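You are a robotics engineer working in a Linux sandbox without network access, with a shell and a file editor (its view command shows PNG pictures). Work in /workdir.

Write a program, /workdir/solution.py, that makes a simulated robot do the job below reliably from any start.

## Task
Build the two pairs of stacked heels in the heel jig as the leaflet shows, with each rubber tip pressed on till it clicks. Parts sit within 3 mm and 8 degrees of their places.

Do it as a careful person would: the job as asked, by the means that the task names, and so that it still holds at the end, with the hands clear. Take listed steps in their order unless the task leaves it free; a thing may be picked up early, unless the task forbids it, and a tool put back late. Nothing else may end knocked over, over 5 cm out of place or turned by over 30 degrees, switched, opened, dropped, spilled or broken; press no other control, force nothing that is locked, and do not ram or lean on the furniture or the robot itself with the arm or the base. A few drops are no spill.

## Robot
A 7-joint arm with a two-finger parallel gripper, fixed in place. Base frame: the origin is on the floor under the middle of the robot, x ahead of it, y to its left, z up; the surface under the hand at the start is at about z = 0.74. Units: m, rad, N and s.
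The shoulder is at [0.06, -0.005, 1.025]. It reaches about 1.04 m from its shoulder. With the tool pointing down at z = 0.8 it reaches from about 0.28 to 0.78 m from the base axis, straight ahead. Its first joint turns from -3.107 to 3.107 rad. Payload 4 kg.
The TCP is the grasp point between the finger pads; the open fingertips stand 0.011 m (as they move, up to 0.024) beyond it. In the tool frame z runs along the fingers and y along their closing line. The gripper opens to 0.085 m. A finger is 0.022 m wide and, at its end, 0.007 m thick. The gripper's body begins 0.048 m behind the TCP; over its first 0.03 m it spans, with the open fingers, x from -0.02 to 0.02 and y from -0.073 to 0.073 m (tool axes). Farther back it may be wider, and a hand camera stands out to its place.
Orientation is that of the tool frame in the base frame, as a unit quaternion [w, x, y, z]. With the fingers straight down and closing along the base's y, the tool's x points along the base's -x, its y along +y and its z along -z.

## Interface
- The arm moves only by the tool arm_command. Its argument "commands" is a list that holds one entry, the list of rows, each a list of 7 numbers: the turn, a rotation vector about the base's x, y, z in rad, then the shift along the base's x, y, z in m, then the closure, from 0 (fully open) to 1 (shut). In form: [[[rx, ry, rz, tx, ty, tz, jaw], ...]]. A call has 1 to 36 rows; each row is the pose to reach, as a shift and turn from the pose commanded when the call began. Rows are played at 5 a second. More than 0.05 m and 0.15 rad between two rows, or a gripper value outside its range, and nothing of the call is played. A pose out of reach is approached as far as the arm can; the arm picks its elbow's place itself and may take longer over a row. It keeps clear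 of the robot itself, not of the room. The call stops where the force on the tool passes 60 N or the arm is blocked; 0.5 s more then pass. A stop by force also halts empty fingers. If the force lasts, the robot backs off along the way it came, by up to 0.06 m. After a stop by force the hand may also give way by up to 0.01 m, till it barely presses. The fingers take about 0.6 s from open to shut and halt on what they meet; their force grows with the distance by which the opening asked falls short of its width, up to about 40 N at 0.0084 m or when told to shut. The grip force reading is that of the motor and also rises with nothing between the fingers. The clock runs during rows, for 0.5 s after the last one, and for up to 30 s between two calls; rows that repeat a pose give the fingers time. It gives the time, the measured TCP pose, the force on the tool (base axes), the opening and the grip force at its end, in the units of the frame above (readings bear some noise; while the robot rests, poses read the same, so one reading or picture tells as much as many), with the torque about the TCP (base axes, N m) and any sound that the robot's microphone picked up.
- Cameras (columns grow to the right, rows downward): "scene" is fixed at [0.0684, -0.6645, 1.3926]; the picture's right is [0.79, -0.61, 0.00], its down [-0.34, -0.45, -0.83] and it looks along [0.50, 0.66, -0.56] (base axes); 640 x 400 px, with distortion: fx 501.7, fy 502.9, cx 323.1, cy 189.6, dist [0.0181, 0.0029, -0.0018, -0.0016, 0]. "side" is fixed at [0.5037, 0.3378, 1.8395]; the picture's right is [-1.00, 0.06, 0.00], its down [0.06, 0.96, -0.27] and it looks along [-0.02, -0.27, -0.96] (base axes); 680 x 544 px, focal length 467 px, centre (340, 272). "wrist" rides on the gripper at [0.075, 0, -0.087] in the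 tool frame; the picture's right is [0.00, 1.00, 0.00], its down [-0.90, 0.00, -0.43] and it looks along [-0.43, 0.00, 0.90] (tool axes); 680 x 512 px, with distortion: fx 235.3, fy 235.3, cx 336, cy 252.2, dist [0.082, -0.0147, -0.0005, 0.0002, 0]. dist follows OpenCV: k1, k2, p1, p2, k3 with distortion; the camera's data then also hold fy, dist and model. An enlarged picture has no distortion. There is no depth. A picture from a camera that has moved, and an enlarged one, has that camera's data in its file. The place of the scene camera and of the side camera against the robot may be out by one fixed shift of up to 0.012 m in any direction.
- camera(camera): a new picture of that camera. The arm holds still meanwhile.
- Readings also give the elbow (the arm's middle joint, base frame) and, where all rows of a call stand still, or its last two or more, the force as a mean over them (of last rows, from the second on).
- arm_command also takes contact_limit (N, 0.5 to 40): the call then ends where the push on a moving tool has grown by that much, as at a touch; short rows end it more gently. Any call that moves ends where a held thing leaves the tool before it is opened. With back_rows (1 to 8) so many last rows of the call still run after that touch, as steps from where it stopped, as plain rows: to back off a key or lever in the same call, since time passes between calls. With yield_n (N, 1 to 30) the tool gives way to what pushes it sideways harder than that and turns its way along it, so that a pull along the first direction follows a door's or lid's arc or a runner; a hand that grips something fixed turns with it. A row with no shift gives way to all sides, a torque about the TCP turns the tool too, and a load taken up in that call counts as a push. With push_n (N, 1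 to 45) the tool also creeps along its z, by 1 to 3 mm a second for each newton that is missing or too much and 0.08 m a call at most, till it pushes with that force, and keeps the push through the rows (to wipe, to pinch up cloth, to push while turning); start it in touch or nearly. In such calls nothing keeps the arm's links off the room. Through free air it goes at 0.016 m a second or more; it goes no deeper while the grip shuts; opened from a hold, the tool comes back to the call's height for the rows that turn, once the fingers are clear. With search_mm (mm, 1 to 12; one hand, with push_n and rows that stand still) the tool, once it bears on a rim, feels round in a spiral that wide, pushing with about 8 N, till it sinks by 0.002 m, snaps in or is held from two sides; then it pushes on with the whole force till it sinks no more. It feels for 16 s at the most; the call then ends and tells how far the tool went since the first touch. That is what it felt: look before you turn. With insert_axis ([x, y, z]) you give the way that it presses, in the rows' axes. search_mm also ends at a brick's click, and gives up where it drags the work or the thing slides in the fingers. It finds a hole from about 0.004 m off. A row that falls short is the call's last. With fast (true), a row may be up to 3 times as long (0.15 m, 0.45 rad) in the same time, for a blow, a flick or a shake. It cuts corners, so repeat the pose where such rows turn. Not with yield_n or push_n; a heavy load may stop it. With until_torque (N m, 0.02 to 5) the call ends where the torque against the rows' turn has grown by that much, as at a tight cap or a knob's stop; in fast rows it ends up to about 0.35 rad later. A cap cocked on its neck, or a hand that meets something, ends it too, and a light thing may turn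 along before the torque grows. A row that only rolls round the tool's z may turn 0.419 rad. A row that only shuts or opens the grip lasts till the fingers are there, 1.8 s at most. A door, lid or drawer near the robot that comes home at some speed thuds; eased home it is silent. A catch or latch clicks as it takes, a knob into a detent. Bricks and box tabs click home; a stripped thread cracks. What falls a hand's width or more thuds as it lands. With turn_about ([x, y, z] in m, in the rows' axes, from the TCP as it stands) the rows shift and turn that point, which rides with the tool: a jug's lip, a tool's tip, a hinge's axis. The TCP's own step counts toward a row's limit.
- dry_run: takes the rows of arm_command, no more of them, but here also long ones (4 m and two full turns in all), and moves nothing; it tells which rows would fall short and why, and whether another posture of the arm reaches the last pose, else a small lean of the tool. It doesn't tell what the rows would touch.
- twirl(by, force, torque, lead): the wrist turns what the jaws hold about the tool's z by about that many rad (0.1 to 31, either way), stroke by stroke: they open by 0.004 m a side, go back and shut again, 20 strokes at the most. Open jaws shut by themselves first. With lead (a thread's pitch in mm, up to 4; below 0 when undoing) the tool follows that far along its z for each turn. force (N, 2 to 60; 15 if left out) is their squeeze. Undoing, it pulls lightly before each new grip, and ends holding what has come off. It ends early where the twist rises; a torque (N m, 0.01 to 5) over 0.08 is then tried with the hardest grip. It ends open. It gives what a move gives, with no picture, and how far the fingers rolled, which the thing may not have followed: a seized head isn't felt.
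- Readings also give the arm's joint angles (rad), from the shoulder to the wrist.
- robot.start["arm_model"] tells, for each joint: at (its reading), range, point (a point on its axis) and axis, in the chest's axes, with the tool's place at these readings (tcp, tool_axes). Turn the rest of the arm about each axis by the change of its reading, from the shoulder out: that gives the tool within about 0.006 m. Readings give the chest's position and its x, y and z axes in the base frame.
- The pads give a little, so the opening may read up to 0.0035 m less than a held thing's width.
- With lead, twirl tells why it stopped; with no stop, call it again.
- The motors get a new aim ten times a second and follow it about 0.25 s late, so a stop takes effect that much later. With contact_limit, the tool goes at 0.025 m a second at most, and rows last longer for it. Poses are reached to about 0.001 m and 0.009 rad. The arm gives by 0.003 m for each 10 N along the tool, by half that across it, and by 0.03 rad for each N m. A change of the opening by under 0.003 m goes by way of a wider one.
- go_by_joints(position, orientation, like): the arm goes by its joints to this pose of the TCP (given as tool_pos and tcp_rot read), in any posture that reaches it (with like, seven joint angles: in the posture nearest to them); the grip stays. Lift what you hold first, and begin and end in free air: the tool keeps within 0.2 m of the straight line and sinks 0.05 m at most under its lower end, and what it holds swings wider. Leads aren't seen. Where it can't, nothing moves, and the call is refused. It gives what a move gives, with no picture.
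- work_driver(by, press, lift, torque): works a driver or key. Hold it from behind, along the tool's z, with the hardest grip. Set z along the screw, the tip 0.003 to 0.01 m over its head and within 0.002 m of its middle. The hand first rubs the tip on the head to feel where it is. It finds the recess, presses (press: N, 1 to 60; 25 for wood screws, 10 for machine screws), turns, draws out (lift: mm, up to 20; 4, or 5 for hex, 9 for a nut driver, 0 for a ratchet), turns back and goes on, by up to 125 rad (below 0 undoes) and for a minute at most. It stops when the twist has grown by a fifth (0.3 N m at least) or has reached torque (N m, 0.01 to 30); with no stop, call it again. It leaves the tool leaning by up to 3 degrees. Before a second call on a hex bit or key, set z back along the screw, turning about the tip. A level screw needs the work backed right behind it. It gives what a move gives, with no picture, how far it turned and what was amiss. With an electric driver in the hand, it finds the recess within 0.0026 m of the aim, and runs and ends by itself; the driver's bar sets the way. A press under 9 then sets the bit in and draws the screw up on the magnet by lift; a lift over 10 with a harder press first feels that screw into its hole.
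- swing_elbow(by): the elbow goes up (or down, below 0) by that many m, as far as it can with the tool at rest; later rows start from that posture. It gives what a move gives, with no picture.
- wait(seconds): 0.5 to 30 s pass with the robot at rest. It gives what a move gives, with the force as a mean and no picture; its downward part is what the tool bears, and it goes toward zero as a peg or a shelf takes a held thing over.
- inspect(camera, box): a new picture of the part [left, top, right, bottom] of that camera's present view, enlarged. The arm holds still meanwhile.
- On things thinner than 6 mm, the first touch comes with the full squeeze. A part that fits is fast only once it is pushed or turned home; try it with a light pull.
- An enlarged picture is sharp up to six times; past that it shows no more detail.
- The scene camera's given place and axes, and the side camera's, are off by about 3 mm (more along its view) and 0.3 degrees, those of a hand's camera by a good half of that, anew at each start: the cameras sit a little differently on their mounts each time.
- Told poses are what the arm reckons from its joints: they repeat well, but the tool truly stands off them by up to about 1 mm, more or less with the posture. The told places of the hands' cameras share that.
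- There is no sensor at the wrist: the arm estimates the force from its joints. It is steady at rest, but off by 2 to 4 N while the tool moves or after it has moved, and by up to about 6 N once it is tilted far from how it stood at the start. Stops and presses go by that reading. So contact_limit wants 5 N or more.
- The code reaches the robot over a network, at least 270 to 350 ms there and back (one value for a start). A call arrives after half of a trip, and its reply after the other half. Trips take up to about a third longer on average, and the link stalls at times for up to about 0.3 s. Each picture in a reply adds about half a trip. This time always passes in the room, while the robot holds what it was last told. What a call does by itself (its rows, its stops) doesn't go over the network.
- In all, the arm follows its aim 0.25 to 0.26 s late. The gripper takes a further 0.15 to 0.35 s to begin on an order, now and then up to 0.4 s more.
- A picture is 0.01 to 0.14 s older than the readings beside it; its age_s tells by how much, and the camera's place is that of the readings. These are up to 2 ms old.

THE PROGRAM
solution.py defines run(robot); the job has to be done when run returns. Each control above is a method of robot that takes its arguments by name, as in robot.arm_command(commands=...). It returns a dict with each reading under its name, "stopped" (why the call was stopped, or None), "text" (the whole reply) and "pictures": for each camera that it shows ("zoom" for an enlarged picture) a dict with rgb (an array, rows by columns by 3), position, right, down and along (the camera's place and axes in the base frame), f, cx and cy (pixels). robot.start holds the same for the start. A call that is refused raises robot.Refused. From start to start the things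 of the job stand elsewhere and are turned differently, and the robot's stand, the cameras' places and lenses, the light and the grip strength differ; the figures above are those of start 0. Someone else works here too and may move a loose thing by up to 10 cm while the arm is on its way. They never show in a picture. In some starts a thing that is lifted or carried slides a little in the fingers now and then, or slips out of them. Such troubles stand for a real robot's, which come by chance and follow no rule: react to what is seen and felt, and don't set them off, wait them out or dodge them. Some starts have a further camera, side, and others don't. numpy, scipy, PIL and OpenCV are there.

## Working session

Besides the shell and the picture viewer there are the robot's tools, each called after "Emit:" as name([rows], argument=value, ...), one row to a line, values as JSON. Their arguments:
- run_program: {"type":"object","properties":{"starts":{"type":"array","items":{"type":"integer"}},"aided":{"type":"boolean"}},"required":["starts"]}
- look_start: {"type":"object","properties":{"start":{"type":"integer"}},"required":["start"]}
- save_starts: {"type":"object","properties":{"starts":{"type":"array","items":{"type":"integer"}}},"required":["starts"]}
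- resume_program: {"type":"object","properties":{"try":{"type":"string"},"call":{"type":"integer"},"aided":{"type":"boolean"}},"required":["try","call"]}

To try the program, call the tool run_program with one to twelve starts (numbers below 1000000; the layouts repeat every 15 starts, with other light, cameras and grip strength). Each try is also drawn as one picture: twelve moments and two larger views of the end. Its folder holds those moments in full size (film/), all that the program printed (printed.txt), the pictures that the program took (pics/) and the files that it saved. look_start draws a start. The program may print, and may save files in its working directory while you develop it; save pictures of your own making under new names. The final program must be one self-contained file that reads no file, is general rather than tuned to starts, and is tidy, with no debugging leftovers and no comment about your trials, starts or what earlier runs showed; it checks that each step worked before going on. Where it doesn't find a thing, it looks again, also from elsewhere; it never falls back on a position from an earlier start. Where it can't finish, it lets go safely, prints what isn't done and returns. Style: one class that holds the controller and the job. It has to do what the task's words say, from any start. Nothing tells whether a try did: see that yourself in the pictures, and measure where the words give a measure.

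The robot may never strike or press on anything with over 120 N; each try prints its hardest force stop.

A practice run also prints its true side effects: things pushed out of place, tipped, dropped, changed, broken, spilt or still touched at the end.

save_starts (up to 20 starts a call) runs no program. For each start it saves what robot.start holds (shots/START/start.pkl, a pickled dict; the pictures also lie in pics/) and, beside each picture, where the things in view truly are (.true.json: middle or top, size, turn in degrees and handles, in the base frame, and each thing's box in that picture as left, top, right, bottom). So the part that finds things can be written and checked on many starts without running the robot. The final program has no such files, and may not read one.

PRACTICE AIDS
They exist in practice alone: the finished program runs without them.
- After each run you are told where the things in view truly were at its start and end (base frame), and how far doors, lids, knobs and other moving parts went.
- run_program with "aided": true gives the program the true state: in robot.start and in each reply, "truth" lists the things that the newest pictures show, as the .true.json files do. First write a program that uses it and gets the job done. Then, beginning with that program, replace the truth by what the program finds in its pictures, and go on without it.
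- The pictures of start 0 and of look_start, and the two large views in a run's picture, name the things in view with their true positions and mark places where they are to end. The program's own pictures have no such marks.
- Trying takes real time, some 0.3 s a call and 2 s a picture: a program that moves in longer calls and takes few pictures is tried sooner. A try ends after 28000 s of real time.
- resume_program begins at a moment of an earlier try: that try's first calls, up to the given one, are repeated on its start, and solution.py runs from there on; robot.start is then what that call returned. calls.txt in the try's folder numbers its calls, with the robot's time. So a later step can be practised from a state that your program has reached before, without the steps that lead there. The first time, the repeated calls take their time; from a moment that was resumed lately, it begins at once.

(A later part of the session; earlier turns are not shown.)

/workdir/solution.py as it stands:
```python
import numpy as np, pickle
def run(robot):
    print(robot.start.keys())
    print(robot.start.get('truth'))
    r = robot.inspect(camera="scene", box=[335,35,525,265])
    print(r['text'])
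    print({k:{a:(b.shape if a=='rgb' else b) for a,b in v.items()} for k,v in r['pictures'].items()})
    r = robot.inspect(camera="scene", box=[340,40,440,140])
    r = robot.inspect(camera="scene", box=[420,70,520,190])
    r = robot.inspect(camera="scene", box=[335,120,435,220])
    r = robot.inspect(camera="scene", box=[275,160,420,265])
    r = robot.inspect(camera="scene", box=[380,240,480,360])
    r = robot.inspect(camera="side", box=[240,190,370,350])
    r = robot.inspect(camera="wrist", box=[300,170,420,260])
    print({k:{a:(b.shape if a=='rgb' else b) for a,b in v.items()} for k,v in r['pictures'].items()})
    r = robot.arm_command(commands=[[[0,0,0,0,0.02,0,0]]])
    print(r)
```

```bash
cd /workdir; ls -R runs/002_start0; cut -c1-600 runs/002_start0/printed.txt; cat runs/002_start0/calls.txt; cat runs/002_start0/pics/*zoom.json
```

```text
runs/002_start0:
calls.txt
film
film.png
pics
printed.txt
solution.py

runs/002_start0/film:
00_0s.png
01_0s.png
02_0s.png
03_5s.png
04_5s.png
05_5s.png
06_5s.png
07_5s.png
08_5s.png
09_5s.png
10_5s.png
11_5s.png

runs/002_start0/pics:
000_scene.json
000_scene.png
000_side.json
000_side.png
000_wrist.json
000_wrist.png
001_zoom.json
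001_zoom.png
002_zoom.json
002_zoom.png
003_zoom.json
003_zoom.png
004_zoom.json
004_zoom.png
005_zoom.json
005_zoom.png
006_zoom.json
006_zoom.png
007_zoom.json
007_zoom.png
008_zoom.json
008_zoom.png
dict_keys(['stopped', 'text', 'clock', 'tool_pos', 'tcp_rot', 'force', 'wrist_torque', 'grip_width', 'grip_force', 'joint angles', 'elbow', 'chest position', 'chest axes', 'truth', 'pictures', 'arm_model'])
[{'name': 'red heel core', 'centre': [0.483, 0.289, 0.767], 'size': [0.054, 0.056, 0.055], 'yaw': 153.0, 'tilt': 0, 'foot_top_z': [0.74, 0.795]}, {'name': 'cream heel lift', 'centre': [0.499, 0.2, 0.744], 'size': [0.047, 0.049, 0.009], 'yaw': -90.0, 'tilt': 0, 'foot_top_z': [0.74, 0.749]}, {'name': 'brown heel lift', 'centre': [0.479, 0.017, 0.744], 'size': [0.045, 0.047, 0.009], 'yaw': -33.0, 'tilt': 0, 'foot_top_z': [0.74, 0.749]}, {'name': 'red heel core', 'centre': [0.782, -0.341, 0.767], 'size': [0.054, 0.056, 0.055], 'yaw': 163.0, 'tilt': 0, 'foot_top_z': [0.74, 0.795]}, {'name': 'cream 
1.73 times; it has an f, cx and cy of its own
{'zoom': {'position': array([ 0.0684, -0.6645,  1.3926]), 'right': array([ 0.7928, -0.6095,  0.    ]), 'down': array([-0.3434, -0.4467, -0.8262]), 'along': array([ 0.5036,  0.655 , -0.5634]), 'f': 869.5, 'cx': 134.8, 'cy': 266.2, 'age_s': 0.078, 'rgb': (397, 640, 3)}}
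{'zoom': {'position': array([ 0.3635, -0.1384,  1.1678]), 'right': array([ 9.e-04,  1.e+00, -2.e-04]), 'down': array([ 9.031e-01, -7.000e-04,  4.296e-01]), 'along': array([ 4.296e-01, -6.000e-04, -9.031e-01]), 'f': 1344.0, 'cx': 205.0, 'cy': 466.4, 'age_s': 0.046, 'rgb': (513, 680, 3)}}
{'stopped': None, 'text': "clock: 5.3\ntool_pos: [0.4379, -0.1184, 1.0804]\ntcp_rot: [0.0, 0.0, 1.0, -0.001]\nforce: [2.7, -2.8, -0.1]\nwrist_torque: [0.33, 0.3, -0.04]\ngrip_width: 0.0852\ngrip_force: 0.0\njoint angles: [0.012, 0.204, 0.4, 1.529, -0.079, 1.424, -2.749]\nelbow: [0.148, -0.005, 1.436]\njoints allow a turn about the tool's z of: [0.349, -5.934]\nchest position: [0.0001, 0.0002, 1.0247]\nchest axes: [[1.0, 0.0, 0.0], [0.0, 1.0, 0.0], [0.0, 0.0, 1.0]]", 'clock': 5.3, 'tool_pos': [0.4379, -0.1184, 1.0804], 'tcp_rot': [0.0, 0.0, 1.0, -0.001], 'force': [2.7, -2.8, -0.1], 'wrist_torqu
1 0.3 s inspect
2 0.9 s inspect
3 1.4 s inspect
4 1.9 s inspect
5 2.4 s inspect
6 2.9 s inspect
7 3.5 s inspect
8 4.0 s inspect
9 5.3 s arm_command
{"position": [0.0684, -0.6645, 1.3926], "right": [0.7928, -0.6095, 0.0], "down": [-0.3434, -0.4467, -0.8262], "along": [0.5036, 0.655, -0.5634], "f": 869.5, "cx": 134.8, "cy": 266.2, "age_s": 0.078}{"position": [0.0684, -0.6645, 1.3926], "right": [0.7928, -0.6095, 0.0], "down": [-0.3434, -0.4467, -0.8262], "along": [0.5036, 0.655, -0.5634], "f": 2004.1, "cx": 52.7, "cy": 594.1, "age_s": 0.09}{"position": [0.0684, -0.6645, 1.3926], "right": [0.7928, -0.6095, 0.0], "down": [-0.3434, -0.4467, -0.8262], "along": [0.5036, 0.655, -0.5634], "f": 1666.1, "cx": -167.4, "cy": 395.0, "age_s": 0.078}{"position": [0.0684, -0.6645, 1.3926], "right": [0.7928, -0.6095, 0.0], "down": [-0.3434, -0.4467, -0.8262], "along": [0.5036, 0.655, -0.5634], "f": 1995.6, "cx": 73.7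, "cy": 275.9, "age_s": 0.113}{"position": [0.0684, -0.6645, 1.3926], "right": [0.7928, -0.6095, 0.0], "down": [-0.3434, -0.4467, -0.8262], "along": [0.5036, 0.655, -0.5634], "f": 1900.0, "cx": 227.3, "cy": 111.7, "age_s": 0.111}{"position": [0.0684, -0.6645, 1.3926], "right": [0.7928, -0.6095, 0.0], "down": [-0.3434, -0.4467, -0.8262], "along": [0.5036, 0.655, -0.5634], "f": 1663.7, "cx": -34.6, "cy": -167.1, "age_s": 0.08}{"position": [0.5037, 0.3378, 1.8395], "right": [-0.998, 0.063, 0.0], "down": [0.0607, 0.9604, -0.272], "along": [-0.0171, -0.2714, -0.9623], "f": 1586.4, "cx": 459.0, "cy": 278.8, "age_s": 0.078}{"position": [0.3635, -0.1384, 1.1678], "right": [0.0009, 1.0, -0.0002], "down": [0.9031, -0.0007, 0.4296], "along": [0.4296, -0.0006, -0.9031], "f": 1344.0, "cx": 205.0, "cy": 466.4, "age_s": 0.046}
```

View /workdir/runs/002_start0/film.png

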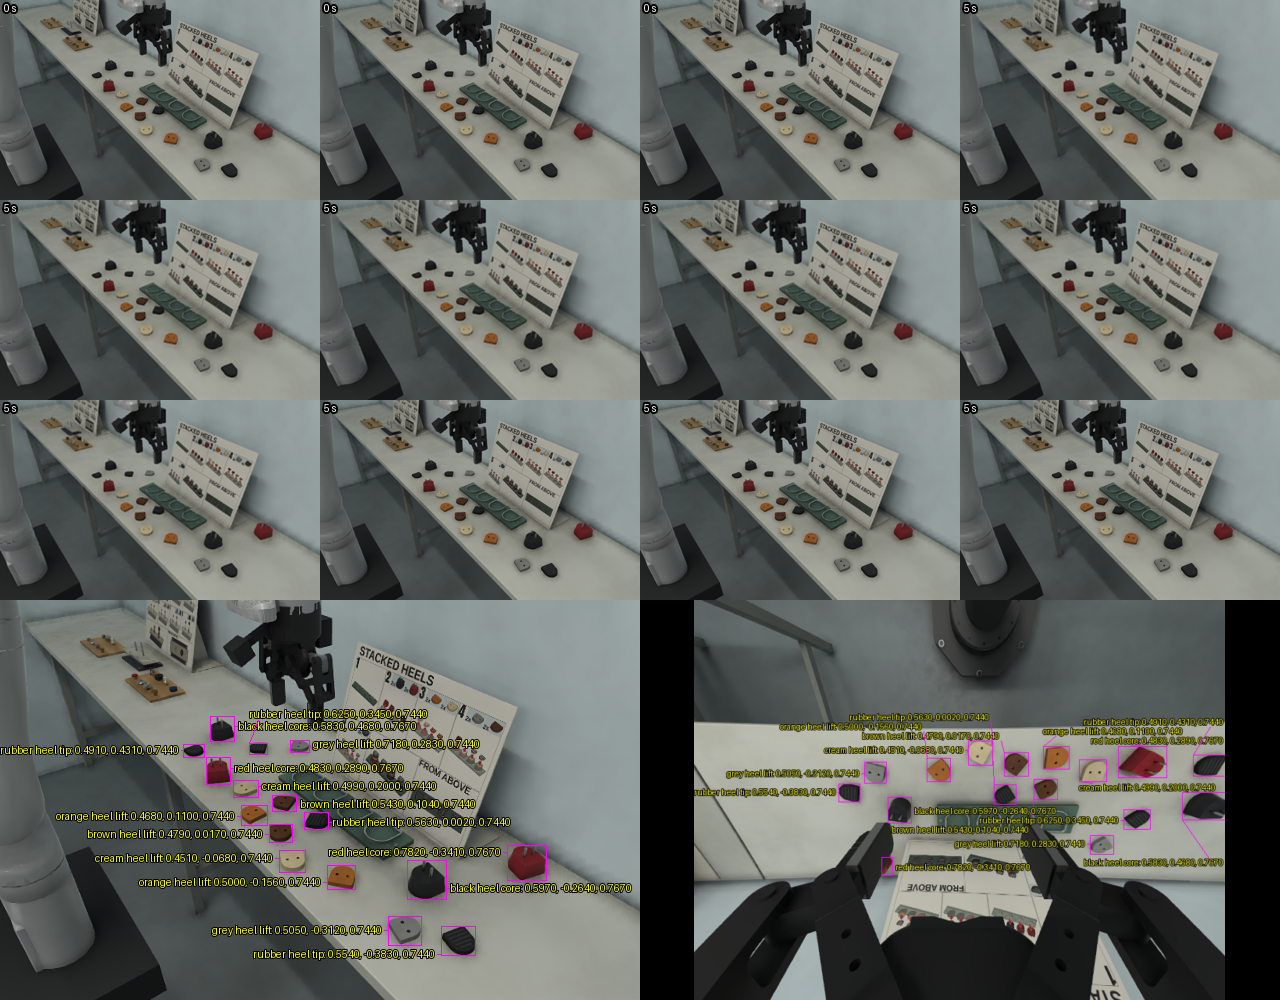

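```bash
cd /workdir; cat > /tmp/mont.py <<'EOF'
import sys, cv2, numpy as np
def mont(files, out, cols=3, w=640, h=512, label=True):
    ims=[]
    for f in files:
        im=cv2.imread(f) if isinstance(f,str) else f
        s=min(w/im.shape[1],h/im.shape[0]); im=cv2.resize(im,None,fx=s,fy=s,interpolation=cv2.INTER_AREA if s<1 else cv2.INTER_CUBIC)
        c=np.zeros((h,w,3),np.uint8); c[:im.shape[0],:im.shape[1]]=im[:h,:w]
        if label and isinstance(f,str): cv2.putText(c,f.split('/')[-1],(3,14),0,0.5,(0,255,255),1)
        ims.append(c)
    while len(ims)%cols: ims.append(ims[0]*0)
    cv2.imwrite(out,np.vstack([np.hstack(ims[i:i+cols]) for i in range(0,len(ims),cols)]))
if __name__=='__main__':
    mont(sys.argv[4:], sys.argv[1], int(sys.argv[2]), int(sys.argv[3]), int(int(sys.argv[3])*0.76))
EOF
mkdir -p tools; cp /tmp/mont.py tools/; python3 tools/mont.py /tmp/a.png 3 640 runs/002_start0/pics/00[2-8]_zoom.png
```

```text
(no output)
```

View /tmp/a.png

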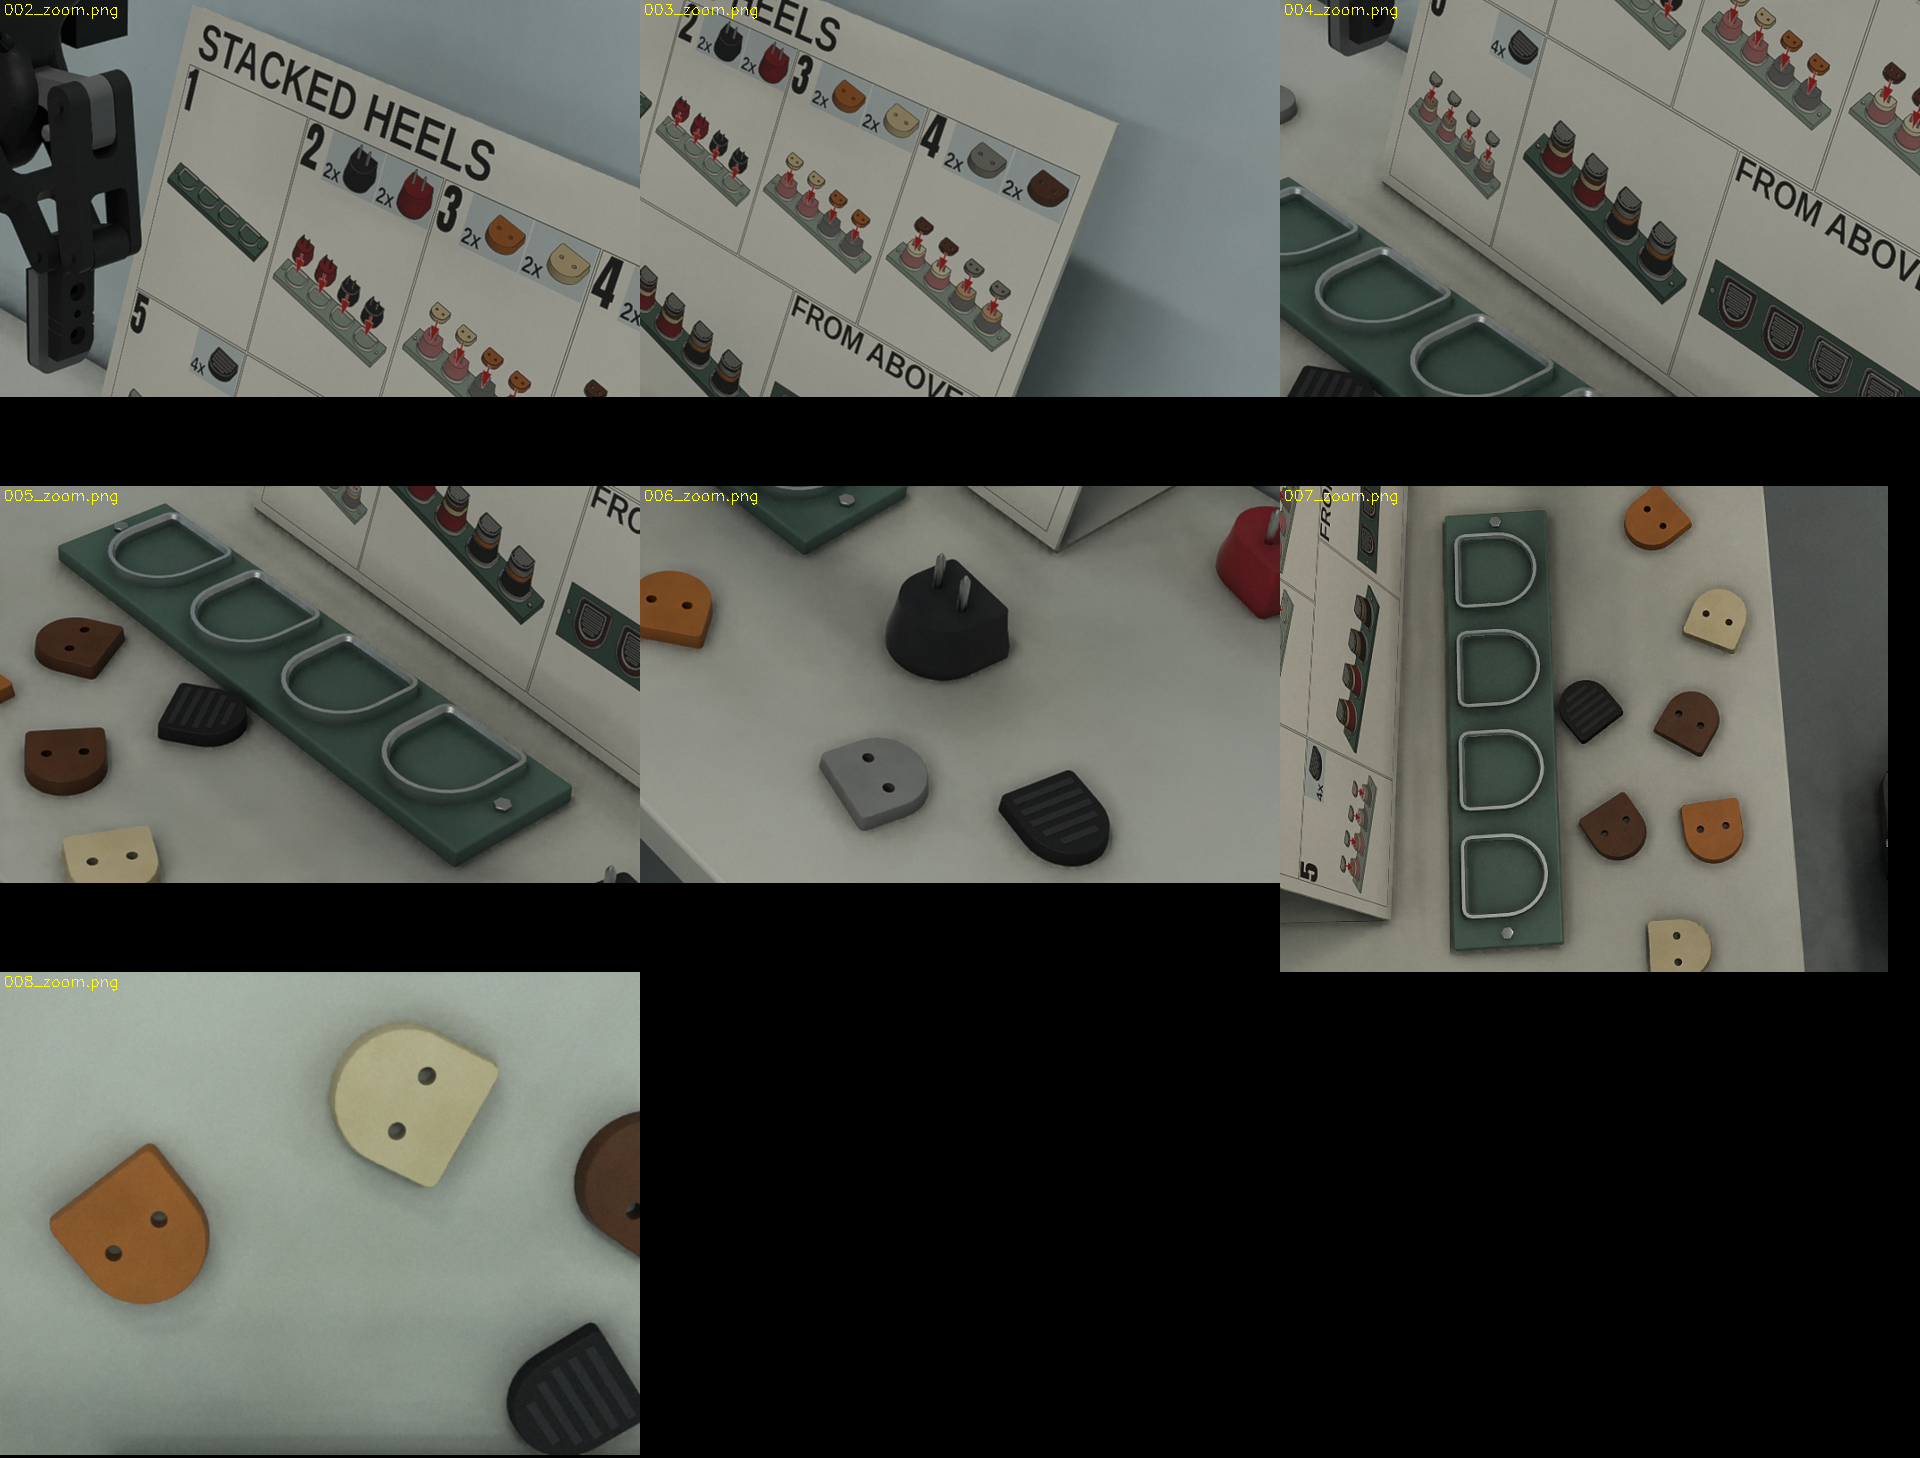

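```bash
cd /workdir; python3 -c "
import json, numpy as np, glob, collections
allp=[]
for s in range(15):
    T={}
    for f in glob.glob(f'shots/{s}/pics/*.true.json'):
        for t in json.load(open(f))['things']:
            T[(t['name'],tuple(t['centre']))]=t
    T=list(T.values())
    P=np.array([t['centre'] for t in T])
    D=np.linalg.norm(P[:,None,:2]-P[None,:,:2],axis=2)+np.eye(len(P))
    print(s,len(T),'x',P[:,0].min(),P[:,0].max(),'y',P[:,1].min(),P[:,1].max(),'r',np.hypot(P[:,0],P[:,1]).min().round(3),np.hypot(P[:,0],P[:,1]).max().round(3),'mind',D.min().round(3), set((t['name'][:4],tuple(t['size']),t['foot_top_z'][0],t['tilt']) for t in T) if s<2 else set((t['foot_top_z'][0],t['tilt']) for t in T), len(set((t['name'],tuple(t['size'])) for t in T)))
"

```

```text
0 16 x 0.451 0.782 y -0.383 0.468 r 0.456 0.853 mind 0.075 {('brow', (0.045, 0.047, 0.009), 0.74, 0), ('red ', (0.054, 0.056, 0.055), 0.74, 0), ('grey', (0.045, 0.047, 0.009), 0.74, 0), ('rubb', (0.043, 0.045, 0.009), 0.74, 0), ('crea', (0.047, 0.049, 0.009), 0.74, 0), ('oran', (0.047, 0.049, 0.009), 0.74, 0), ('blac', (0.054, 0.056, 0.055), 0.74, 0)} 7
1 16 x 0.386 0.718 y -0.382 0.52 r 0.392 0.823 mind 0.079 {('brow', (0.045, 0.047, 0.009), 0.74, 0), ('red ', (0.054, 0.056, 0.055), 0.74, 0), ('grey', (0.045, 0.047, 0.009), 0.74, 0), ('rubb', (0.043, 0.045, 0.009), 0.74, 0), ('crea', (0.047, 0.049, 0.009), 0.74, 0), ('oran', (0.047, 0.049, 0.009), 0.74, 0), ('blac', (0.054, 0.056, 0.055), 0.74, 0)} 7
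2 16 x 0.502 0.821 y -0.485 0.377 r 0.504 0.932 mind 0.077 {(0.74, 0)} 7
3 16 x 0.359 0.664 y -0.288 0.563 r 0.381 0.751 mind 0.079 {(0.74, 0)} 7
4 16 x 0.386 0.706 y -0.459 0.406 r 0.418 0.767 mind 0.078 {(0.74, 0)} 7
5 16 x 0.328 0.614 y -0.518 0.382 r 0.389 0.766 mind 0.08 {(0.74, 0)} 7
6 16 x 0.409 0.72 y -0.504 0.393 r 0.411 0.771 mind 0.072 {(0.74, 0)} 7
7 16 x 0.444 0.747 y -0.365 0.54 r 0.466 0.867 mind 0.09 {(0.74, 0)} 7
8 16 x 0.415 0.695 y -0.498 0.32 r 0.422 0.814 mind 0.072 {(0.74, 0)} 7
9 16 x 0.428 0.743 y -0.361 0.513 r 0.456 0.874 mind 0.078 {(0.74, 0)} 7
10 16 x 0.45 0.782 y -0.399 0.425 r 0.465 0.841 mind 0.076 {(0.74, 0)} 7
11 16 x 0.469 0.793 y -0.435 0.477 r 0.482 0.837 mind 0.079 {(0.74, 0)} 7
12 16 x 0.407 0.726 y -0.408 0.463 r 0.407 0.784 mind 0.074 {(0.74, 0)} 7
13 16 x 0.401 0.715 y -0.503 0.381 r 0.403 0.823 mind 0.07 {(0.74, 0)} 7
14 16 x 0.396 0.72 y -0.364 0.394 r 0.396 0.782 mind 0.081 {(0.74, 0)} 7
```

Emit:
look_start(start=4)

```text
clock: 0.0
tool_pos: [0.3942, 0.2371, 1.0765]
tcp_rot: [0.0, 0.0, 1.0, 0.0]
force: [0.0, 0.0, 0.0]
wrist_torque: [0.0, 0.0, 0.0]
grip_width: 0.0852
grip_force: 0.0
joint angles: [0.307, 0.265, -0.41, 1.475, 0.106, 1.422, 2.421]
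elbow: [0.1649, 0.027, 1.432]
chest position: [-0.0001, 0.0001, 1.0248]
chest axes: [[1.0, 0.0004, 0.0], [-0.0004, 1.0, 0.0], [0.0, 0.0, 1.0]]
pictures: runs/003_start4/pics/000_scene.png, runs/003_start4/pics/000_wrist.png, runs/003_start4/pics/000_side.png
```

```bash
cd /workdir; cat > tools/base.py <<'EOF'
import numpy as np, cv2, pickle, time
from scipy.spatial.transform import Rotation as Rot

def down(psi):
    c, s = np.cos(psi), np.sin(psi)
    return np.array([[c, s, 0], [s, -c, 0], [0, 0, -1.0]])

class B:
    def __init__(self, robot):
        self.robot = robot
        self.jaw = 0.0
        self.log = []
        self.take(robot.start)
    def take(self, r):
        self.r = r
        self.p = np.array(r['tool_pos'])
        w, x, y, z = r['tcp_rot']
        self.R = Rot.from_quat([x, y, z, w]).as_matrix()
        self.q = np.array(r['joint angles'])
        return r
    def psi(self):
        a = np.arctan2(self.R[1, 0], self.R[0, 0])
        ref = self.q[6] + np.arctan2(self.p[1], self.p[0] - 0.06)
        return a + 2 * np.pi * np.round((ref - a) / 2 / np.pi)
    def move(self, p, psi=None, jaw=None, step=0.035, hold=1, R=None, **kw):
        p = np.array(p, float)
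        if jaw is not None: self.jaw = jaw
        psi0 = self.psi()
        if psi is None: psi = psi0
        Rt = down(psi) if R is None else R
        dpsi = psi - psi0
        res = Rot.from_matrix(Rot.from_rotvec([0, 0, -dpsi]).as_matrix() @ Rt @ self.R.T).as_rotvec()
        d = p - self.p
        n = int(max(1, np.ceil(np.linalg.norm(d) / step), np.ceil((abs(dpsi) + np.linalg.norm(res)) / 0.14)))
        poses = [(Rot.from_rotvec([0, 0, dpsi * k / n]) * Rot.from_rotvec(res * k / n), d * k / n) for k in range(1, n + 1)]
        poses += [poses[-1]] * hold
        R0, d0 = Rot.identity(), np.zeros(3)
        for i in range(0, len(poses), 18):
            ch = poses[i:i + 18]
            rows = [[*map(float, (a * R0.inv()).as_rotvec()), *map(float, b - d0), float(self.jaw)] for a, b in ch]
            self.take(self.robot.arm_command(commands=[rows], **kw))
            R0, d0 = ch[-1]
            if self.r['stopped']: print('STOP', self.r['stopped']); break
        e = Rot.from_matrix(self.R @ Rt.T).as_rotvec()
        print('t=%.1f' % self.r['clock'], 'move', p.round(4), round(psi, 2), 'err mm', ((self.p - p) * 1000).round(1), 'mrad', (e * 1000).round(0), 'F', self.r['force'], 'w', self.r['grip_width'], self.r['grip_force'], 'q', self.q.round(2))
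        return self.r
    def rel(self, d, rv=(0,0,0), n=1, hold=0, **kw):
        rows = [[*map(float, np.array(rv)*k/n), *map(float, np.array(d)*k/n), float(self.jaw)] for k in list(range(1,n+1))+[n]*hold]
        p0=self.p
        self.take(self.robot.arm_command(commands=[rows], **kw))
        print('t=%.1f' % self.r['clock'], 'rel', d, kw, 'moved', ((self.p-p0)*1000).round(1), 'p', self.p, 'F', self.r['force'], 'T', self.r['wrist_torque'], 'w', self.r['grip_width'], self.r['grip_force'], 'stop', self.r['stopped'], {k:v for k,v in self.r.items() if k not in ('stopped', 'text', 'clock', 'tool_pos', 'tcp_rot', 'force', 'wrist_torque', 'grip_width', 'grip_force', 'joint angles', 'elbow', 'chest position', 'chest axes', 'truth', 'pictures', 'arm_model')})
        return self.r
    def keep(self, tag, r):
        pic = list(r['pictures'].values())[0]
        self.log.append(dict(tag=tag, pic=pic, p=np.array(r.get('tool_pos', self.p)), R=self.R, truth=r.get('truth'), w=self.r['grip_width']))
        return pic
    def snap(self, tag, camera='wrist'):
        return self.keep(tag, self.robot.camera(camera=camera))
    def zoom(self, tag, X, half=0.045, camera='wrist'):
        if camera == 'wrist':
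            c = self.p + self.R @ [0.075, 0, -0.087]
            ax = np.array([[0, 1, 0], [-0.9031, 0, -0.4296], [-0.4296, 0, 0.9031]]) @ self.R.T
            cam = self.robot.start['pictures'].get('wrist') or dict(f=235.3, cx=336, cy=252.2, dist=[0.082, -0.0147, -0.0005, 0.0002, 0], rgb=np.zeros((512,680,3)))
        else:
            cam = self.robot.start['pictures'][camera]
            c = cam['position']; ax = np.array([cam['right'], cam['down'], cam['along']])
        v = ax @ (np.array(X) - c)
        K = np.array([[cam['f'], 0, cam['cx']], [0, cam['f'], cam['cy']], [0, 0, 1]])
        uv = cv2.projectPoints(v[None], np.zeros(3), np.zeros(3), K, np.array(cam.get('dist', [0] * 5), float))[0].ravel()
        H, W = cam['rgb'].shape[:2]
        h = half / v[2] * cam['f']; w = h * W / H
        u0 = np.clip(uv[0] - w, 0, W - 2 * w); v0 = np.clip(uv[1] - h, 0, H - 2 * h)
        return self.keep(tag, self.robot.inspect(camera=camera, box=[int(u0), int(v0), int(u0 + 2 * w), int(v0 + 2 * h)]))
    def save(self):
        pickle.dump(self.log, open('log.pkl', 'wb'))
EOF
cat > /tmp/e.py <<'EOF'
def run(robot):
    b = B(robot)
    T = robot.start['truth']
    def over(X, psi, z, off=0.075):
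        b.move([X[0] - off * np.cos(psi), X[1] - off * np.sin(psi), z], psi)
    b.move([0.5, -0.1, 1.0], -np.pi / 2)
    b.snap('survey')
    for idx, nm, zc in ((4, 'cream', 0.745), (8, 'grey', 0.745), (13, 'tip', 0.745), (6, 'core', 0.76)):
        X = np.array(T[idx]['centre']); X[2] = zc
        for psi, z, off in ((-np.pi / 2, 0.85, 0.075), (-np.pi / 2, 0.83, 0.0), (0, 0.83, 0.0), (np.pi / 2, 0.83, 0.0), (np.pi/2, 0.85, 0.075), (0, 0.83, 0.075)):
            over(X, psi, z, off)
            b.zoom(nm, X, 0.036 if nm != 'core' else 0.045)
    for psi, z, off, y in ((np.pi / 2, 0.85, 0.075, 0.04), (np.pi / 2, 0.83, 0.0, 0.04), (np.pi/2, 0.95, 0.075, 0.0), (-np.pi / 2, 0.85, 0.075, 0.04), (-np.pi / 2, 0.83, 0.0, 0.04)):
        X = np.array([0.635, y, 0.75])
        over(X, psi, z, off)
        b.zoom('jig', X, 0.055 if z < 0.9 else 0.17)
    b.snap('w')
    b.zoom('leaf', [0.66,0.04,0.83], 0.12, 'scene')
    b.zoom('leaf', [0.66,0.04,0.83], 0.12, 'side')
    for d in (0.0003, 0.0003, 0.0003, 0.0003, -0.0003, -0.0003, -0.0003, -0.0003, -0.001, 0.001):
        b.rel([d, 0, 0])
    for d in (0.0003, 0.0003, 0.0003, 0.0003, -0.0003, -0.0003, -0.0003, -0.0003, -0.001, 0.001):
        b.rel([0, d, 0])
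    b.save()
EOF
cat tools/base.py /tmp/e.py > solution.py
```

```text
(no output)
```

Emit:
run_program(starts=[0], aided=true)

```text
start 0: the program ran to its end; ended at 126 s after 84 calls; force stops 0; side effects: none; picture: runs/004_start0/film.png
truly, at the start (base frame, m): red heel core middle [0.483, 0.289, 0.767], turned 153.0 degrees; cream heel lift middle [0.499, 0.2, 0.744], turned -90.0 degrees; brown heel lift middle [0.479, 0.017, 0.744], turned -33.0 degrees; red heel core middle [0.782, -0.341, 0.767], turned 163.0 degrees; cream heel lift middle [0.451, -0.068, 0.744], turned -25.0 degrees; brown heel lift middle [0.543, 0.104, 0.744], turned -150.0 degrees; black heel core middle [0.597, -0.264, 0.767], turned -99.0 degrees; orange heel lift middle [0.468, 0.11, 0.744], turned -175.0 degrees; grey heel lift middle [0.505, -0.312, 0.744], turned 74.0 degrees; black heel core middle [0.583, 0.468, 0.767], turned -87.0 degrees; orange heel lift middle [0.5, -0.156, 0.744], turned 127.0 degrees; grey heel lift middle [0.718, 0.283, 0.744], turned 43.0 degrees; rubber heel tip middle [0.625, 0.345, 0.744], turned -130.0 degrees; rubber heel tip middle [0.554, -0.383, 0.744], turned -14.0 degrees; rubber heel tip middle [0.491, 0.431, 0.744], turned 2.0 degrees; rubber heel tip middle [0.563, 0.002, 0.744], turned 35.0 degrees
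truly, at the end (base frame, m): red heel core middle [0.483, 0.289, 0.767], turned 153.0 degrees; cream heel lift middle [0.499, 0.2, 0.744], turned -90.0 degrees; brown heel lift middle [0.479, 0.017, 0.744], turned -33.0 degrees; red heel core middle [0.782, -0.341, 0.767], turned 163.0 degrees; cream heel lift middle [0.451, -0.068, 0.744], turned -25.0 degrees; brown heel lift middle [0.543, 0.104, 0.744], turned -150.0 degrees; black heel core middle [0.597, -0.264, 0.767], turned -99.0 degrees; orange heel lift middle [0.468, 0.11, 0.744], turned -175.0 degrees; grey heel lift middle [0.505, -0.312, 0.744], turned 74.0 degrees; black heel core middle [0.583, 0.468, 0.767], turned -87.0 degrees; orange heel lift middle [0.5, -0.156, 0.744], turned 127.0 degrees; grey heel lift middle [0.718, 0.283, 0.744], turned 43.0 degrees; rubber heel tip middle [0.625, 0.345, 0.744], turned -130.0 degrees; rubber heel tip middle [0.554, -0.383, 0.744], turned -14.0 degrees; rubber heel tip middle [0.491, 0.431, 0.744], turned 2.0 degrees; rubber heel tip middle [0.563, 0.002, 0.744], turned 35.0 degrees
52 0.1 stop None {"joints allow a turn about the tool's z of": [1.92, -5.411]}
t=114.3 rel [-0.001, 0, 0] {} moved [-1.3 -0.2  0. ] p [0.6343 0.0396 0.8304] F [2.8, -2.1, -0.3] T [0.35, 0.41, -0.03] w 0.0852 0.0 stop None {"joints allow a turn about the tool's z of": [2.094, -5.411]}
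t=115.4 rel [0.001, 0, 0] {} moved [ 0.1  0.  -0.1] p [0.6344 0.0396 0.8303] F [3.1, -1.7, -0.4] T [0.23, 0.46, -0.03] w 0.0852 0.1 stop None {"joints allow a turn about the tool's z of": [1.92, -5.411]}
t=116.4 rel [0, 0.0003, 0] {} moved [ 0.6  0.8 -0.3] p [0.635  0.0404 0.83  ] F [2.4, -1.8, 1.4] T [0.12, 0.34, -0.06] w 0.0852 0.0 stop None {"joints allow a turn about the tool's z of": [1.92, -5.411]}
t=117.5 rel [0, 0.0003, 0] {} moved [0.  0.  0.2] p [0.635  0.0404 0.8302] F [1.7, -2.1, 1.2] T [0.18, 0.22, -0.05] w 0.0852 0.1 stop None {"joints allow a turn about the tool's z of": [1.92, -5.411]}
t=118.5 rel [0, 0.0003, 0] {} moved [ 0.   0.  -0.1] p [0.635  0.0404 0.8301] F [1.8, -2.2, 1.1] T [0.18, 0.25, -0.07] w 0.0852 0.0 stop None {"joints allow a turn about the tool's z of": [1.92, -5.411]}
t=119.6 rel [0, 0.0003, 0] {} moved [0. 0. 0.] p [0.635  0.0404 0.8301] F [1.5, -2.0, 1.4] T [0.16, 0.23, -0.1] w 0.0852 0.1 stop None {"joints allow a turn about the tool's z of": [1.92, -5.411]}
t=120.6 rel [0, -0.0003, 0] {} moved [0. 0. 0.] p [0.635  0.0404 0.8301] F [1.6, -2.0, 1.1] T [0.16, 0.24, -0.09] w 0.0852 0.0 stop None {"joints allow a turn about the tool's z of": [1.92, -5.411]}
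t=121.7 rel [0, -0.0003, 0] {} moved [0. 0. 0.] p [0.635  0.0404 0.8301] F [1.4, -2.2, 1.2] T [0.19, 0.18, -0.1] w 0.0852 0.0 stop None {"joints allow a turn about the tool's z of": [1.92, -5.411]}
t=122.8 rel [0, -0.0003, 0] {} moved [0. 0. 0.] p [0.635  0.0404 0.8301] F [1.8, -2.1, 1.2] T [0.17, 0.26, -0.05] w 0.0852 0.0 stop None {"joints allow a turn about the tool's z of": [1.92, -5.411]}
t=123.9 rel [0, -0.0003, 0] {} moved [0.  0.  0.1] p [0.635  0.0404 0.8302] F [1.7, -2.0, 1.2] T [0.17, 0.26, -0.04] w 0.0852 0.0 stop None {"joints allow a turn about the tool's z of": [1.92, -5.411]}
t=124.9 rel [0, -0.001, 0] {} moved [ 0.1 -1.6  0. ] p [0.6351 0.0388 0.8302] F [0.4, -1.5, 0.4] T [0.09, 0.16, -0.11] w 0.0852 0.0 stop None {"joints allow a turn about the tool's z of": [2.094, -5.411]}
t=126.0 rel [0, 0.001, 0] {} moved [-0.2  1.6  0.1] p [0.6349 0.0404 0.8303] F [0.4, -1.6, 1.1] T [0.11, 0.07, -0.1] w 0.0852 0.1 stop None {"joints allow a turn about the tool's z of": [1.92, -5.411]}
```

```bash
cd /workdir; d=$(ls -d runs/* | tail -1); ls $d; cut -c1-200 $d/printed.txt
```

```text
calls.txt
film
film.png
log.pkl
pics
printed.txt
solution.py
t=3.4 move [ 0.5 -0.1  1. ] -1.57 err mm [-0.1 -0.1 -0.4] mrad [-0.  3. -3.] F [-1.0, -1.4, 1.5] w 0.0852 0.0 q [-0.14  0.38  0.12  1.54 -0.04  1.23 -1.3 ]
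t=6.2 move [0.451 0.007 0.85 ] -1.57 err mm [-0.6  0.   0. ] mrad [ 0. -3.  3.] F [1.8, -1.5, -1.1] w 0.0852 0.0 q [ 0.08  0.46  0.08  1.98 -0.06  0.69 -1.52]
t=8.4 move [ 0.451 -0.068  0.83 ] -1.57 err mm [ 0.4 -0.4  0.7] mrad [ 1. -4.  3.] F [0.1, 0.7, 0.2] w 0.0852 0.1 q [-0.14  0.51  0.06  1.98 -0.05  0.64 -1.34]
t=12.4 move [ 0.451 -0.068  0.83 ] 0 err mm [0.1 0.5 0.3] mrad [-6.  0. -2.] F [2.5, -1.9, -0.9] w 0.0852 0.0 q [-0.44  0.55 -0.37  1.97  0.32  0.67 -0.14]
t=16.5 move [ 0.451 -0.068  0.83 ] 1.57 err mm [ 0.5 -0.6 -0.2] mrad [-3.  0.  1.] F [1.5, -2.2, 0.0] w 0.0852 0.1 q [-0.72  0.68 -0.81  1.96  0.69  0.8   1.09]
t=18.7 move [ 0.451 -0.143  0.85 ] 1.57 err mm [-0.6  0.6 -0.3] mrad [3. 3. 0.] F [1.6, 1.2, 0.8] w 0.0852 0.1 q [-0.91  0.68 -0.84  1.87  0.65  0.89  1.32]
t=22.7 move [ 0.376 -0.068  0.83 ] 0 err mm [-0.4 -0.4  0. ] mrad [ 2. -4. -4.] F [2.6, -0.2, 0.5] w 0.0852 0.0 q [-0.53  0.44 -0.4   2.2   0.32  0.55 -0.11]
t=26.6 move [ 0.505 -0.237  0.85 ] -1.57 err mm [0.6 0.3 0.1] mrad [7. 1. 3.] F [0.4, -1.1, 1.8] w 0.0852 0.0 q [-0.47  0.67  0.04  1.58 -0.04  0.9  -1.04]
t=28.9 move [ 0.505 -0.312  0.83 ] -1.57 err mm [ 0.  -0.6 -0.5] mrad [-4.  1. -0.] F [1.8, 0.5, 0.3] w 0.0852 0.1 q [-0.58  0.77  0.05  1.45 -0.04  0.93 -0.93]
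t=32.8 move [ 0.505 -0.312  0.83 ] 0 err mm [-0.5  0.1  0.8] mrad [-4.  0. -6.] F [0.2, -1.8, 0.9] w 0.0852 0.1 q [-0.81  0.8  -0.35  1.44  0.31  0.96  0.37]
t=37.0 move [ 0.505 -0.312  0.83 ] 1.57 err mm [ 0.2  0.9 -0.1] mrad [0. 3. 6.] F [1.8, -0.9, -1.3] w 0.0852 0.1 q [-1.    0.9  -0.74  1.43  0.65  1.07  1.7 ]
t=39.2 move [ 0.505 -0.387  0.85 ] 1.57 err mm [ 0.  -0.6 -0.2] mrad [-1.  1.  3.] F [1.4, -0.1, 0.8] w 0.0852 0.1 q [-1.06  0.97 -0.76  1.2   0.66  1.22  1.88]
t=43.2 move [ 0.43  -0.312  0.83 ] 0 err mm [-0.2 -0.2  0.3] mrad [-2.  0. -4.] F [2.5, -1.8, 0.7] w 0.0852 0.1 q [-0.95  0.7  -0.39  1.67  0.34  0.84  0.41]
t=47.2 move [ 0.554 -0.308  0.85 ] -1.57 err mm [ 0.8  0.7 -0.6] mrad [-1. -4. -1.] F [0.7, -0.5, 1.8] w 0.0852 0.0 q [-0.54  0.82  0.03  1.27 -0.03  1.05 -0.99]
t=49.5 move [ 0.554 -0.383  0.83 ] -1.57 err mm [-0.8 -1.   0.4] mrad [3. 0. 1.] F [1.1, 0.5, 1.1] w 0.0852 0.1 q [-0.65  0.94  0.04  1.06 -0.04  1.14 -0.88]
t=53.5 move [ 0.554 -0.383  0.83 ] 0 err mm [ 0.1  0.4 -0.5] mrad [-2.  0.  0.] F [2.7, -1.1, 0.4] w 0.0852 0.0 q [-0.8   0.97 -0.32  1.06  0.29  1.15  0.49]
t=57.5 move [ 0.554 -0.383  0.83 ] 1.57 err mm [0.5 0.2 0.5] mrad [ 3. -3.  6.] F [2.2, -0.7, -0.7] w 0.0852 0.0 q [-0.93  1.04 -0.67  1.05  0.6   1.23  1.9 ]
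t=59.7 move [ 0.554 -0.458  0.85 ] 1.57 err mm [-0.3 -0.3 -0.7] mrad [0. 3. 0.] F [0.8, 0.6, 0.3] w 0.0852 0.0 q [-0.93  1.14 -0.65  0.71  0.59  1.42  2.09]
t=63.7 move [ 0.479 -0.383  0.83 ] 0 err mm [-0.1  0.4  0.6] mrad [-2.  0. -8.] F [1.3, -1.3, 1.3] w 0.0852 0.0 q [-0.92  0.85 -0.34  1.34  0.3   1.01  0.52]
t=67.7 move [ 0.597 -0.189  0.85 ] -1.57 err mm [ 0.6  0.3 -0.6] mrad [ 1. -1. -0.] F [1.0, -1.0, -0.8] w 0.0852 0.0 q [-0.3   0.79  0.07  1.32 -0.06  1.03 -1.19]
t=69.9 move [ 0.597 -0.264  0.83 ] -1.57 err mm [-1.1 -0.8  0.4] mrad [ 4. -1.  1.] F [2.1, -0.4, 0.1] w 0.0852 0.0 q [-0.43  0.88  0.07  1.21 -0.07  1.06 -1.06]
t=74.0 move [ 0.597 -0.264  0.83 ] 0 err mm [ 1.2 -0.1 -0.1] mrad [-2. -4.  0.] F [2.2, 0.2, 0.5] w 0.0852 0.2 q [-0.61  0.91 -0.31  1.2   0.28  1.08  0.28]
t=78.0 move [ 0.597 -0.264  0.83 ] 1.57 err mm [0.  0.3 0.5] mrad [6. 3. 3.] F [0.9, -1.5, 2.2] w 0.0852 0.0 q [-0.76  0.99 -0.68  1.18  0.6   1.17  1.66]
t=80.3 move [ 0.597 -0.339  0.85 ] 1.57 err mm [-0.4 -0.3 -0.4] mrad [-3. -6.  0.] F [1.3, -1.1, 0.5] w 0.0852 0.1 q [-0.82  1.04 -0.67  0.98  0.59  1.28  1.82]
t=84.4 move [ 0.522 -0.264  0.83 ] 0 err mm [-0.3  0.2  0.5] mrad [ 2. -2. -4.] F [2.3, -1.2, 0.8] w 0.0852 0.1 q [-0.72  0.78 -0.35  1.48  0.3   0.93  0.29]
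t=88.4 move [ 0.635 -0.035  0.85 ] 1.57 err mm [ 0.5  0.8 -0.2] mrad [-3.  3.  6.] F [0.8, -0.9, 0.7] w 0.0852 0.1 q [-0.4   0.93 -0.71  1.26  0.61  1.17  1.23]
t=90.7 move [0.635 0.04  0.83 ] 1.57 err mm [-0.7  0.2 -0.2] mrad [-0. -3. -7.] F [0.5, -1.8, 0.4] w 0.0852 0.0 q [-0.26  0.94 -0.68  1.29  0.61  1.11  1.09]
t=93.2 move [ 0.635 -0.075  0.95 ] 1.57 err mm [ 0.5 -1.2  0.7] mrad [1. 1. 3.] F [2.1, -0.7, 2.6] w 0.0852 0.1 q [-0.47  0.84 -0.77  1.09  0.55  1.4   1.37]
t=100.3 move [0.635 0.115 0.85 ] -1.57 err mm [-0.1  0.5 -0.6] mrad [6. 0. 3.] F [1.7, -2.6, 1.4] w 0.0852 0.0 q [ 0.21  0.83  0.03  1.24 -0.03  1.07 -1.74]
t=102.5 move [0.635 0.04  0.83 ] -1.57 err mm [ 0.2 -0.3  0.6] mrad [-7. -1. -1.] F [1.4, 0.1, 0.5] w 0.0852 0.1 q [ 0.08  0.83  0.02  1.3  -0.01  1.01 -1.63]
t=105.7 rel [0.0003, 0, 0] {} moved [ 0.1  0.3 -0.1] p [0.6353 0.04   0.8305] F [0.8, -1.1, 1.2] T [-0.05, 0.17, -0.06] w 0.0852 0.1 stop None {"joints allow a turn about the tool's z of": [1.92, -5.4
t=106.8 rel [0.0003, 0, 0] {} moved [0.  0.  0.1] p [0.6353 0.04   0.8306] F [1.0, -0.7, 0.9] T [-0.1, 0.19, -0.08] w 0.0852 0.0 stop None {"joints allow a turn about the tool's z of": [1.92, -5.411]}
t=107.8 rel [0.0003, 0, 0] {} moved [ 0.5 -0.4 -0.9] p [0.6358 0.0396 0.8297] F [1.1, -1.7, 0.9] T [0.14, 0.18, -0.06] w 0.0852 0.1 stop None {"joints allow a turn about the tool's z of": [1.92, -5.41
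t=108.9 rel [0.0003, 0, 0] {} moved [-0.2  0.2  0.8] p [0.6356 0.0398 0.8305] F [1.7, -2.8, 1.2] T [0.26, 0.26, -0.07] w 0.0852 0.1 stop None {"joints allow a turn about the tool's z of": [1.92, -5.41
t=109.9 rel [-0.0003, 0, 0] {} moved [ 0.   0.  -0.1] p [0.6356 0.0398 0.8304] F [1.3, -2.6, 1.0] T [0.25, 0.23, -0.06] w 0.0852 0.0 stop None {"joints allow a turn about the tool's z of": [1.92, -5.4
t=111.0 rel [-0.0003, 0, 0] {} moved [0. 0. 0.] p [0.6356 0.0398 0.8304] F [1.3, -2.6, 0.5] T [0.28, 0.23, -0.05] w 0.0852 0.0 stop None {"joints allow a turn about the tool's z of": [1.92, -5.411]}
t=112.0 rel [-0.0003, 0, 0] {} moved [0.  0.1 0. ] p [0.6356 0.0399 0.8304] F [2.0, -2.6, 0.7] T [0.3, 0.33, -0.03] w 0.0852 0.1 stop None {"joints allow a turn about the tool's z of": [1.92, -5.411]}
t=113.2 rel [-0.0003, 0, 0] {} moved [ 0.  -0.1  0. ] p [0.6356 0.0398 0.8304] F [1.8, -2.9, 0.4] T [0.31, 0.33, -0.01] w 0.0852 0.1 stop None {"joints allow a turn about the tool's z of": [1.92, -5.4
t=114.3 rel [-0.001, 0, 0] {} moved [-1.3 -0.2  0. ] p [0.6343 0.0396 0.8304] F [2.8, -2.1, -0.3] T [0.35, 0.41, -0.03] w 0.0852 0.0 stop None {"joints allow a turn about the tool's z of": [2.094, -5.
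t=115.4 rel [0.001, 0, 0] {} moved [ 0.1  0.  -0.1] p [0.6344 0.0396 0.8303] F [3.1, -1.7, -0.4] T [0.23, 0.46, -0.03] w 0.0852 0.1 stop None {"joints allow a turn about the tool's z of": [1.92, -5.41
t=116.4 rel [0, 0.0003, 0] {} moved [ 0.6  0.8 -0.3] p [0.635  0.0404 0.83  ] F [2.4, -1.8, 1.4] T [0.12, 0.34, -0.06] w 0.0852 0.0 stop None {"joints allow a turn about the tool's z of": [1.92, -5.41
t=117.5 rel [0, 0.0003, 0] {} moved [0.  0.  0.2] p [0.635  0.0404 0.8302] F [1.7, -2.1, 1.2] T [0.18, 0.22, -0.05] w 0.0852 0.1 stop None {"joints allow a turn about the tool's z of": [1.92, -5.411]}
t=118.5 rel [0, 0.0003, 0] {} moved [ 0.   0.  -0.1] p [0.635  0.0404 0.8301] F [1.8, -2.2, 1.1] T [0.18, 0.25, -0.07] w 0.0852 0.0 stop None {"joints allow a turn about the tool's z of": [1.92, -5.41
t=119.6 rel [0, 0.0003, 0] {} moved [0. 0. 0.] p [0.635  0.0404 0.8301] F [1.5, -2.0, 1.4] T [0.16, 0.23, -0.1] w 0.0852 0.1 stop None {"joints allow a turn about the tool's z of": [1.92, -5.411]}
t=120.6 rel [0, -0.0003, 0] {} moved [0. 0. 0.] p [0.635  0.0404 0.8301] F [1.6, -2.0, 1.1] T [0.16, 0.24, -0.09] w 0.0852 0.0 stop None {"joints allow a turn about the tool's z of": [1.92, -5.411]}
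t=121.7 rel [0, -0.0003, 0] {} moved [0. 0. 0.] p [0.635  0.0404 0.8301] F [1.4, -2.2, 1.2] T [0.19, 0.18, -0.1] w 0.0852 0.0 stop None {"joints allow a turn about the tool's z of": [1.92, -5.411]}
t=122.8 rel [0, -0.0003, 0] {} moved [0. 0. 0.] p [0.635  0.0404 0.8301] F [1.8, -2.1, 1.2] T [0.17, 0.26, -0.05] w 0.0852 0.0 stop None {"joints allow a turn about the tool's z of": [1.92, -5.411]}
t=123.9 rel [0, -0.0003, 0] {} moved [0.  0.  0.1] p [0.635  0.0404 0.8302] F [1.7, -2.0, 1.2] T [0.17, 0.26, -0.04] w 0.0852 0.0 stop None {"joints allow a turn about the tool's z of": [1.92, -5.411]
t=124.9 rel [0, -0.001, 0] {} moved [ 0.1 -1.6  0. ] p [0.6351 0.0388 0.8302] F [0.4, -1.5, 0.4] T [0.09, 0.16, -0.11] w 0.0852 0.0 stop None {"joints allow a turn about the tool's z of": [2.094, -5.4
t=126.0 rel [0, 0.001, 0] {} moved [-0.2  1.6  0.1] p [0.6349 0.0404 0.8303] F [0.4, -1.6, 1.1] T [0.11, 0.07, -0.1] w 0.0852 0.1 stop None {"joints allow a turn about the tool's z of": [1.92, -5.411]
```

```bash
cd /workdir; d=runs/004_start0; ls $d/pics/*.png | wc -l; python3 tools/mont.py /tmp/a.png 3 640 $d/pics/00[2-4]_*.png $d/pics/01[4-6]_*.png $d/pics/02[0-2]_*.png;  python3 tools/mont.py /tmp/b.png 3 640 $d/pics/02[3-9]_*.png $d/pics/03*_*.png
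```

```text
36
```

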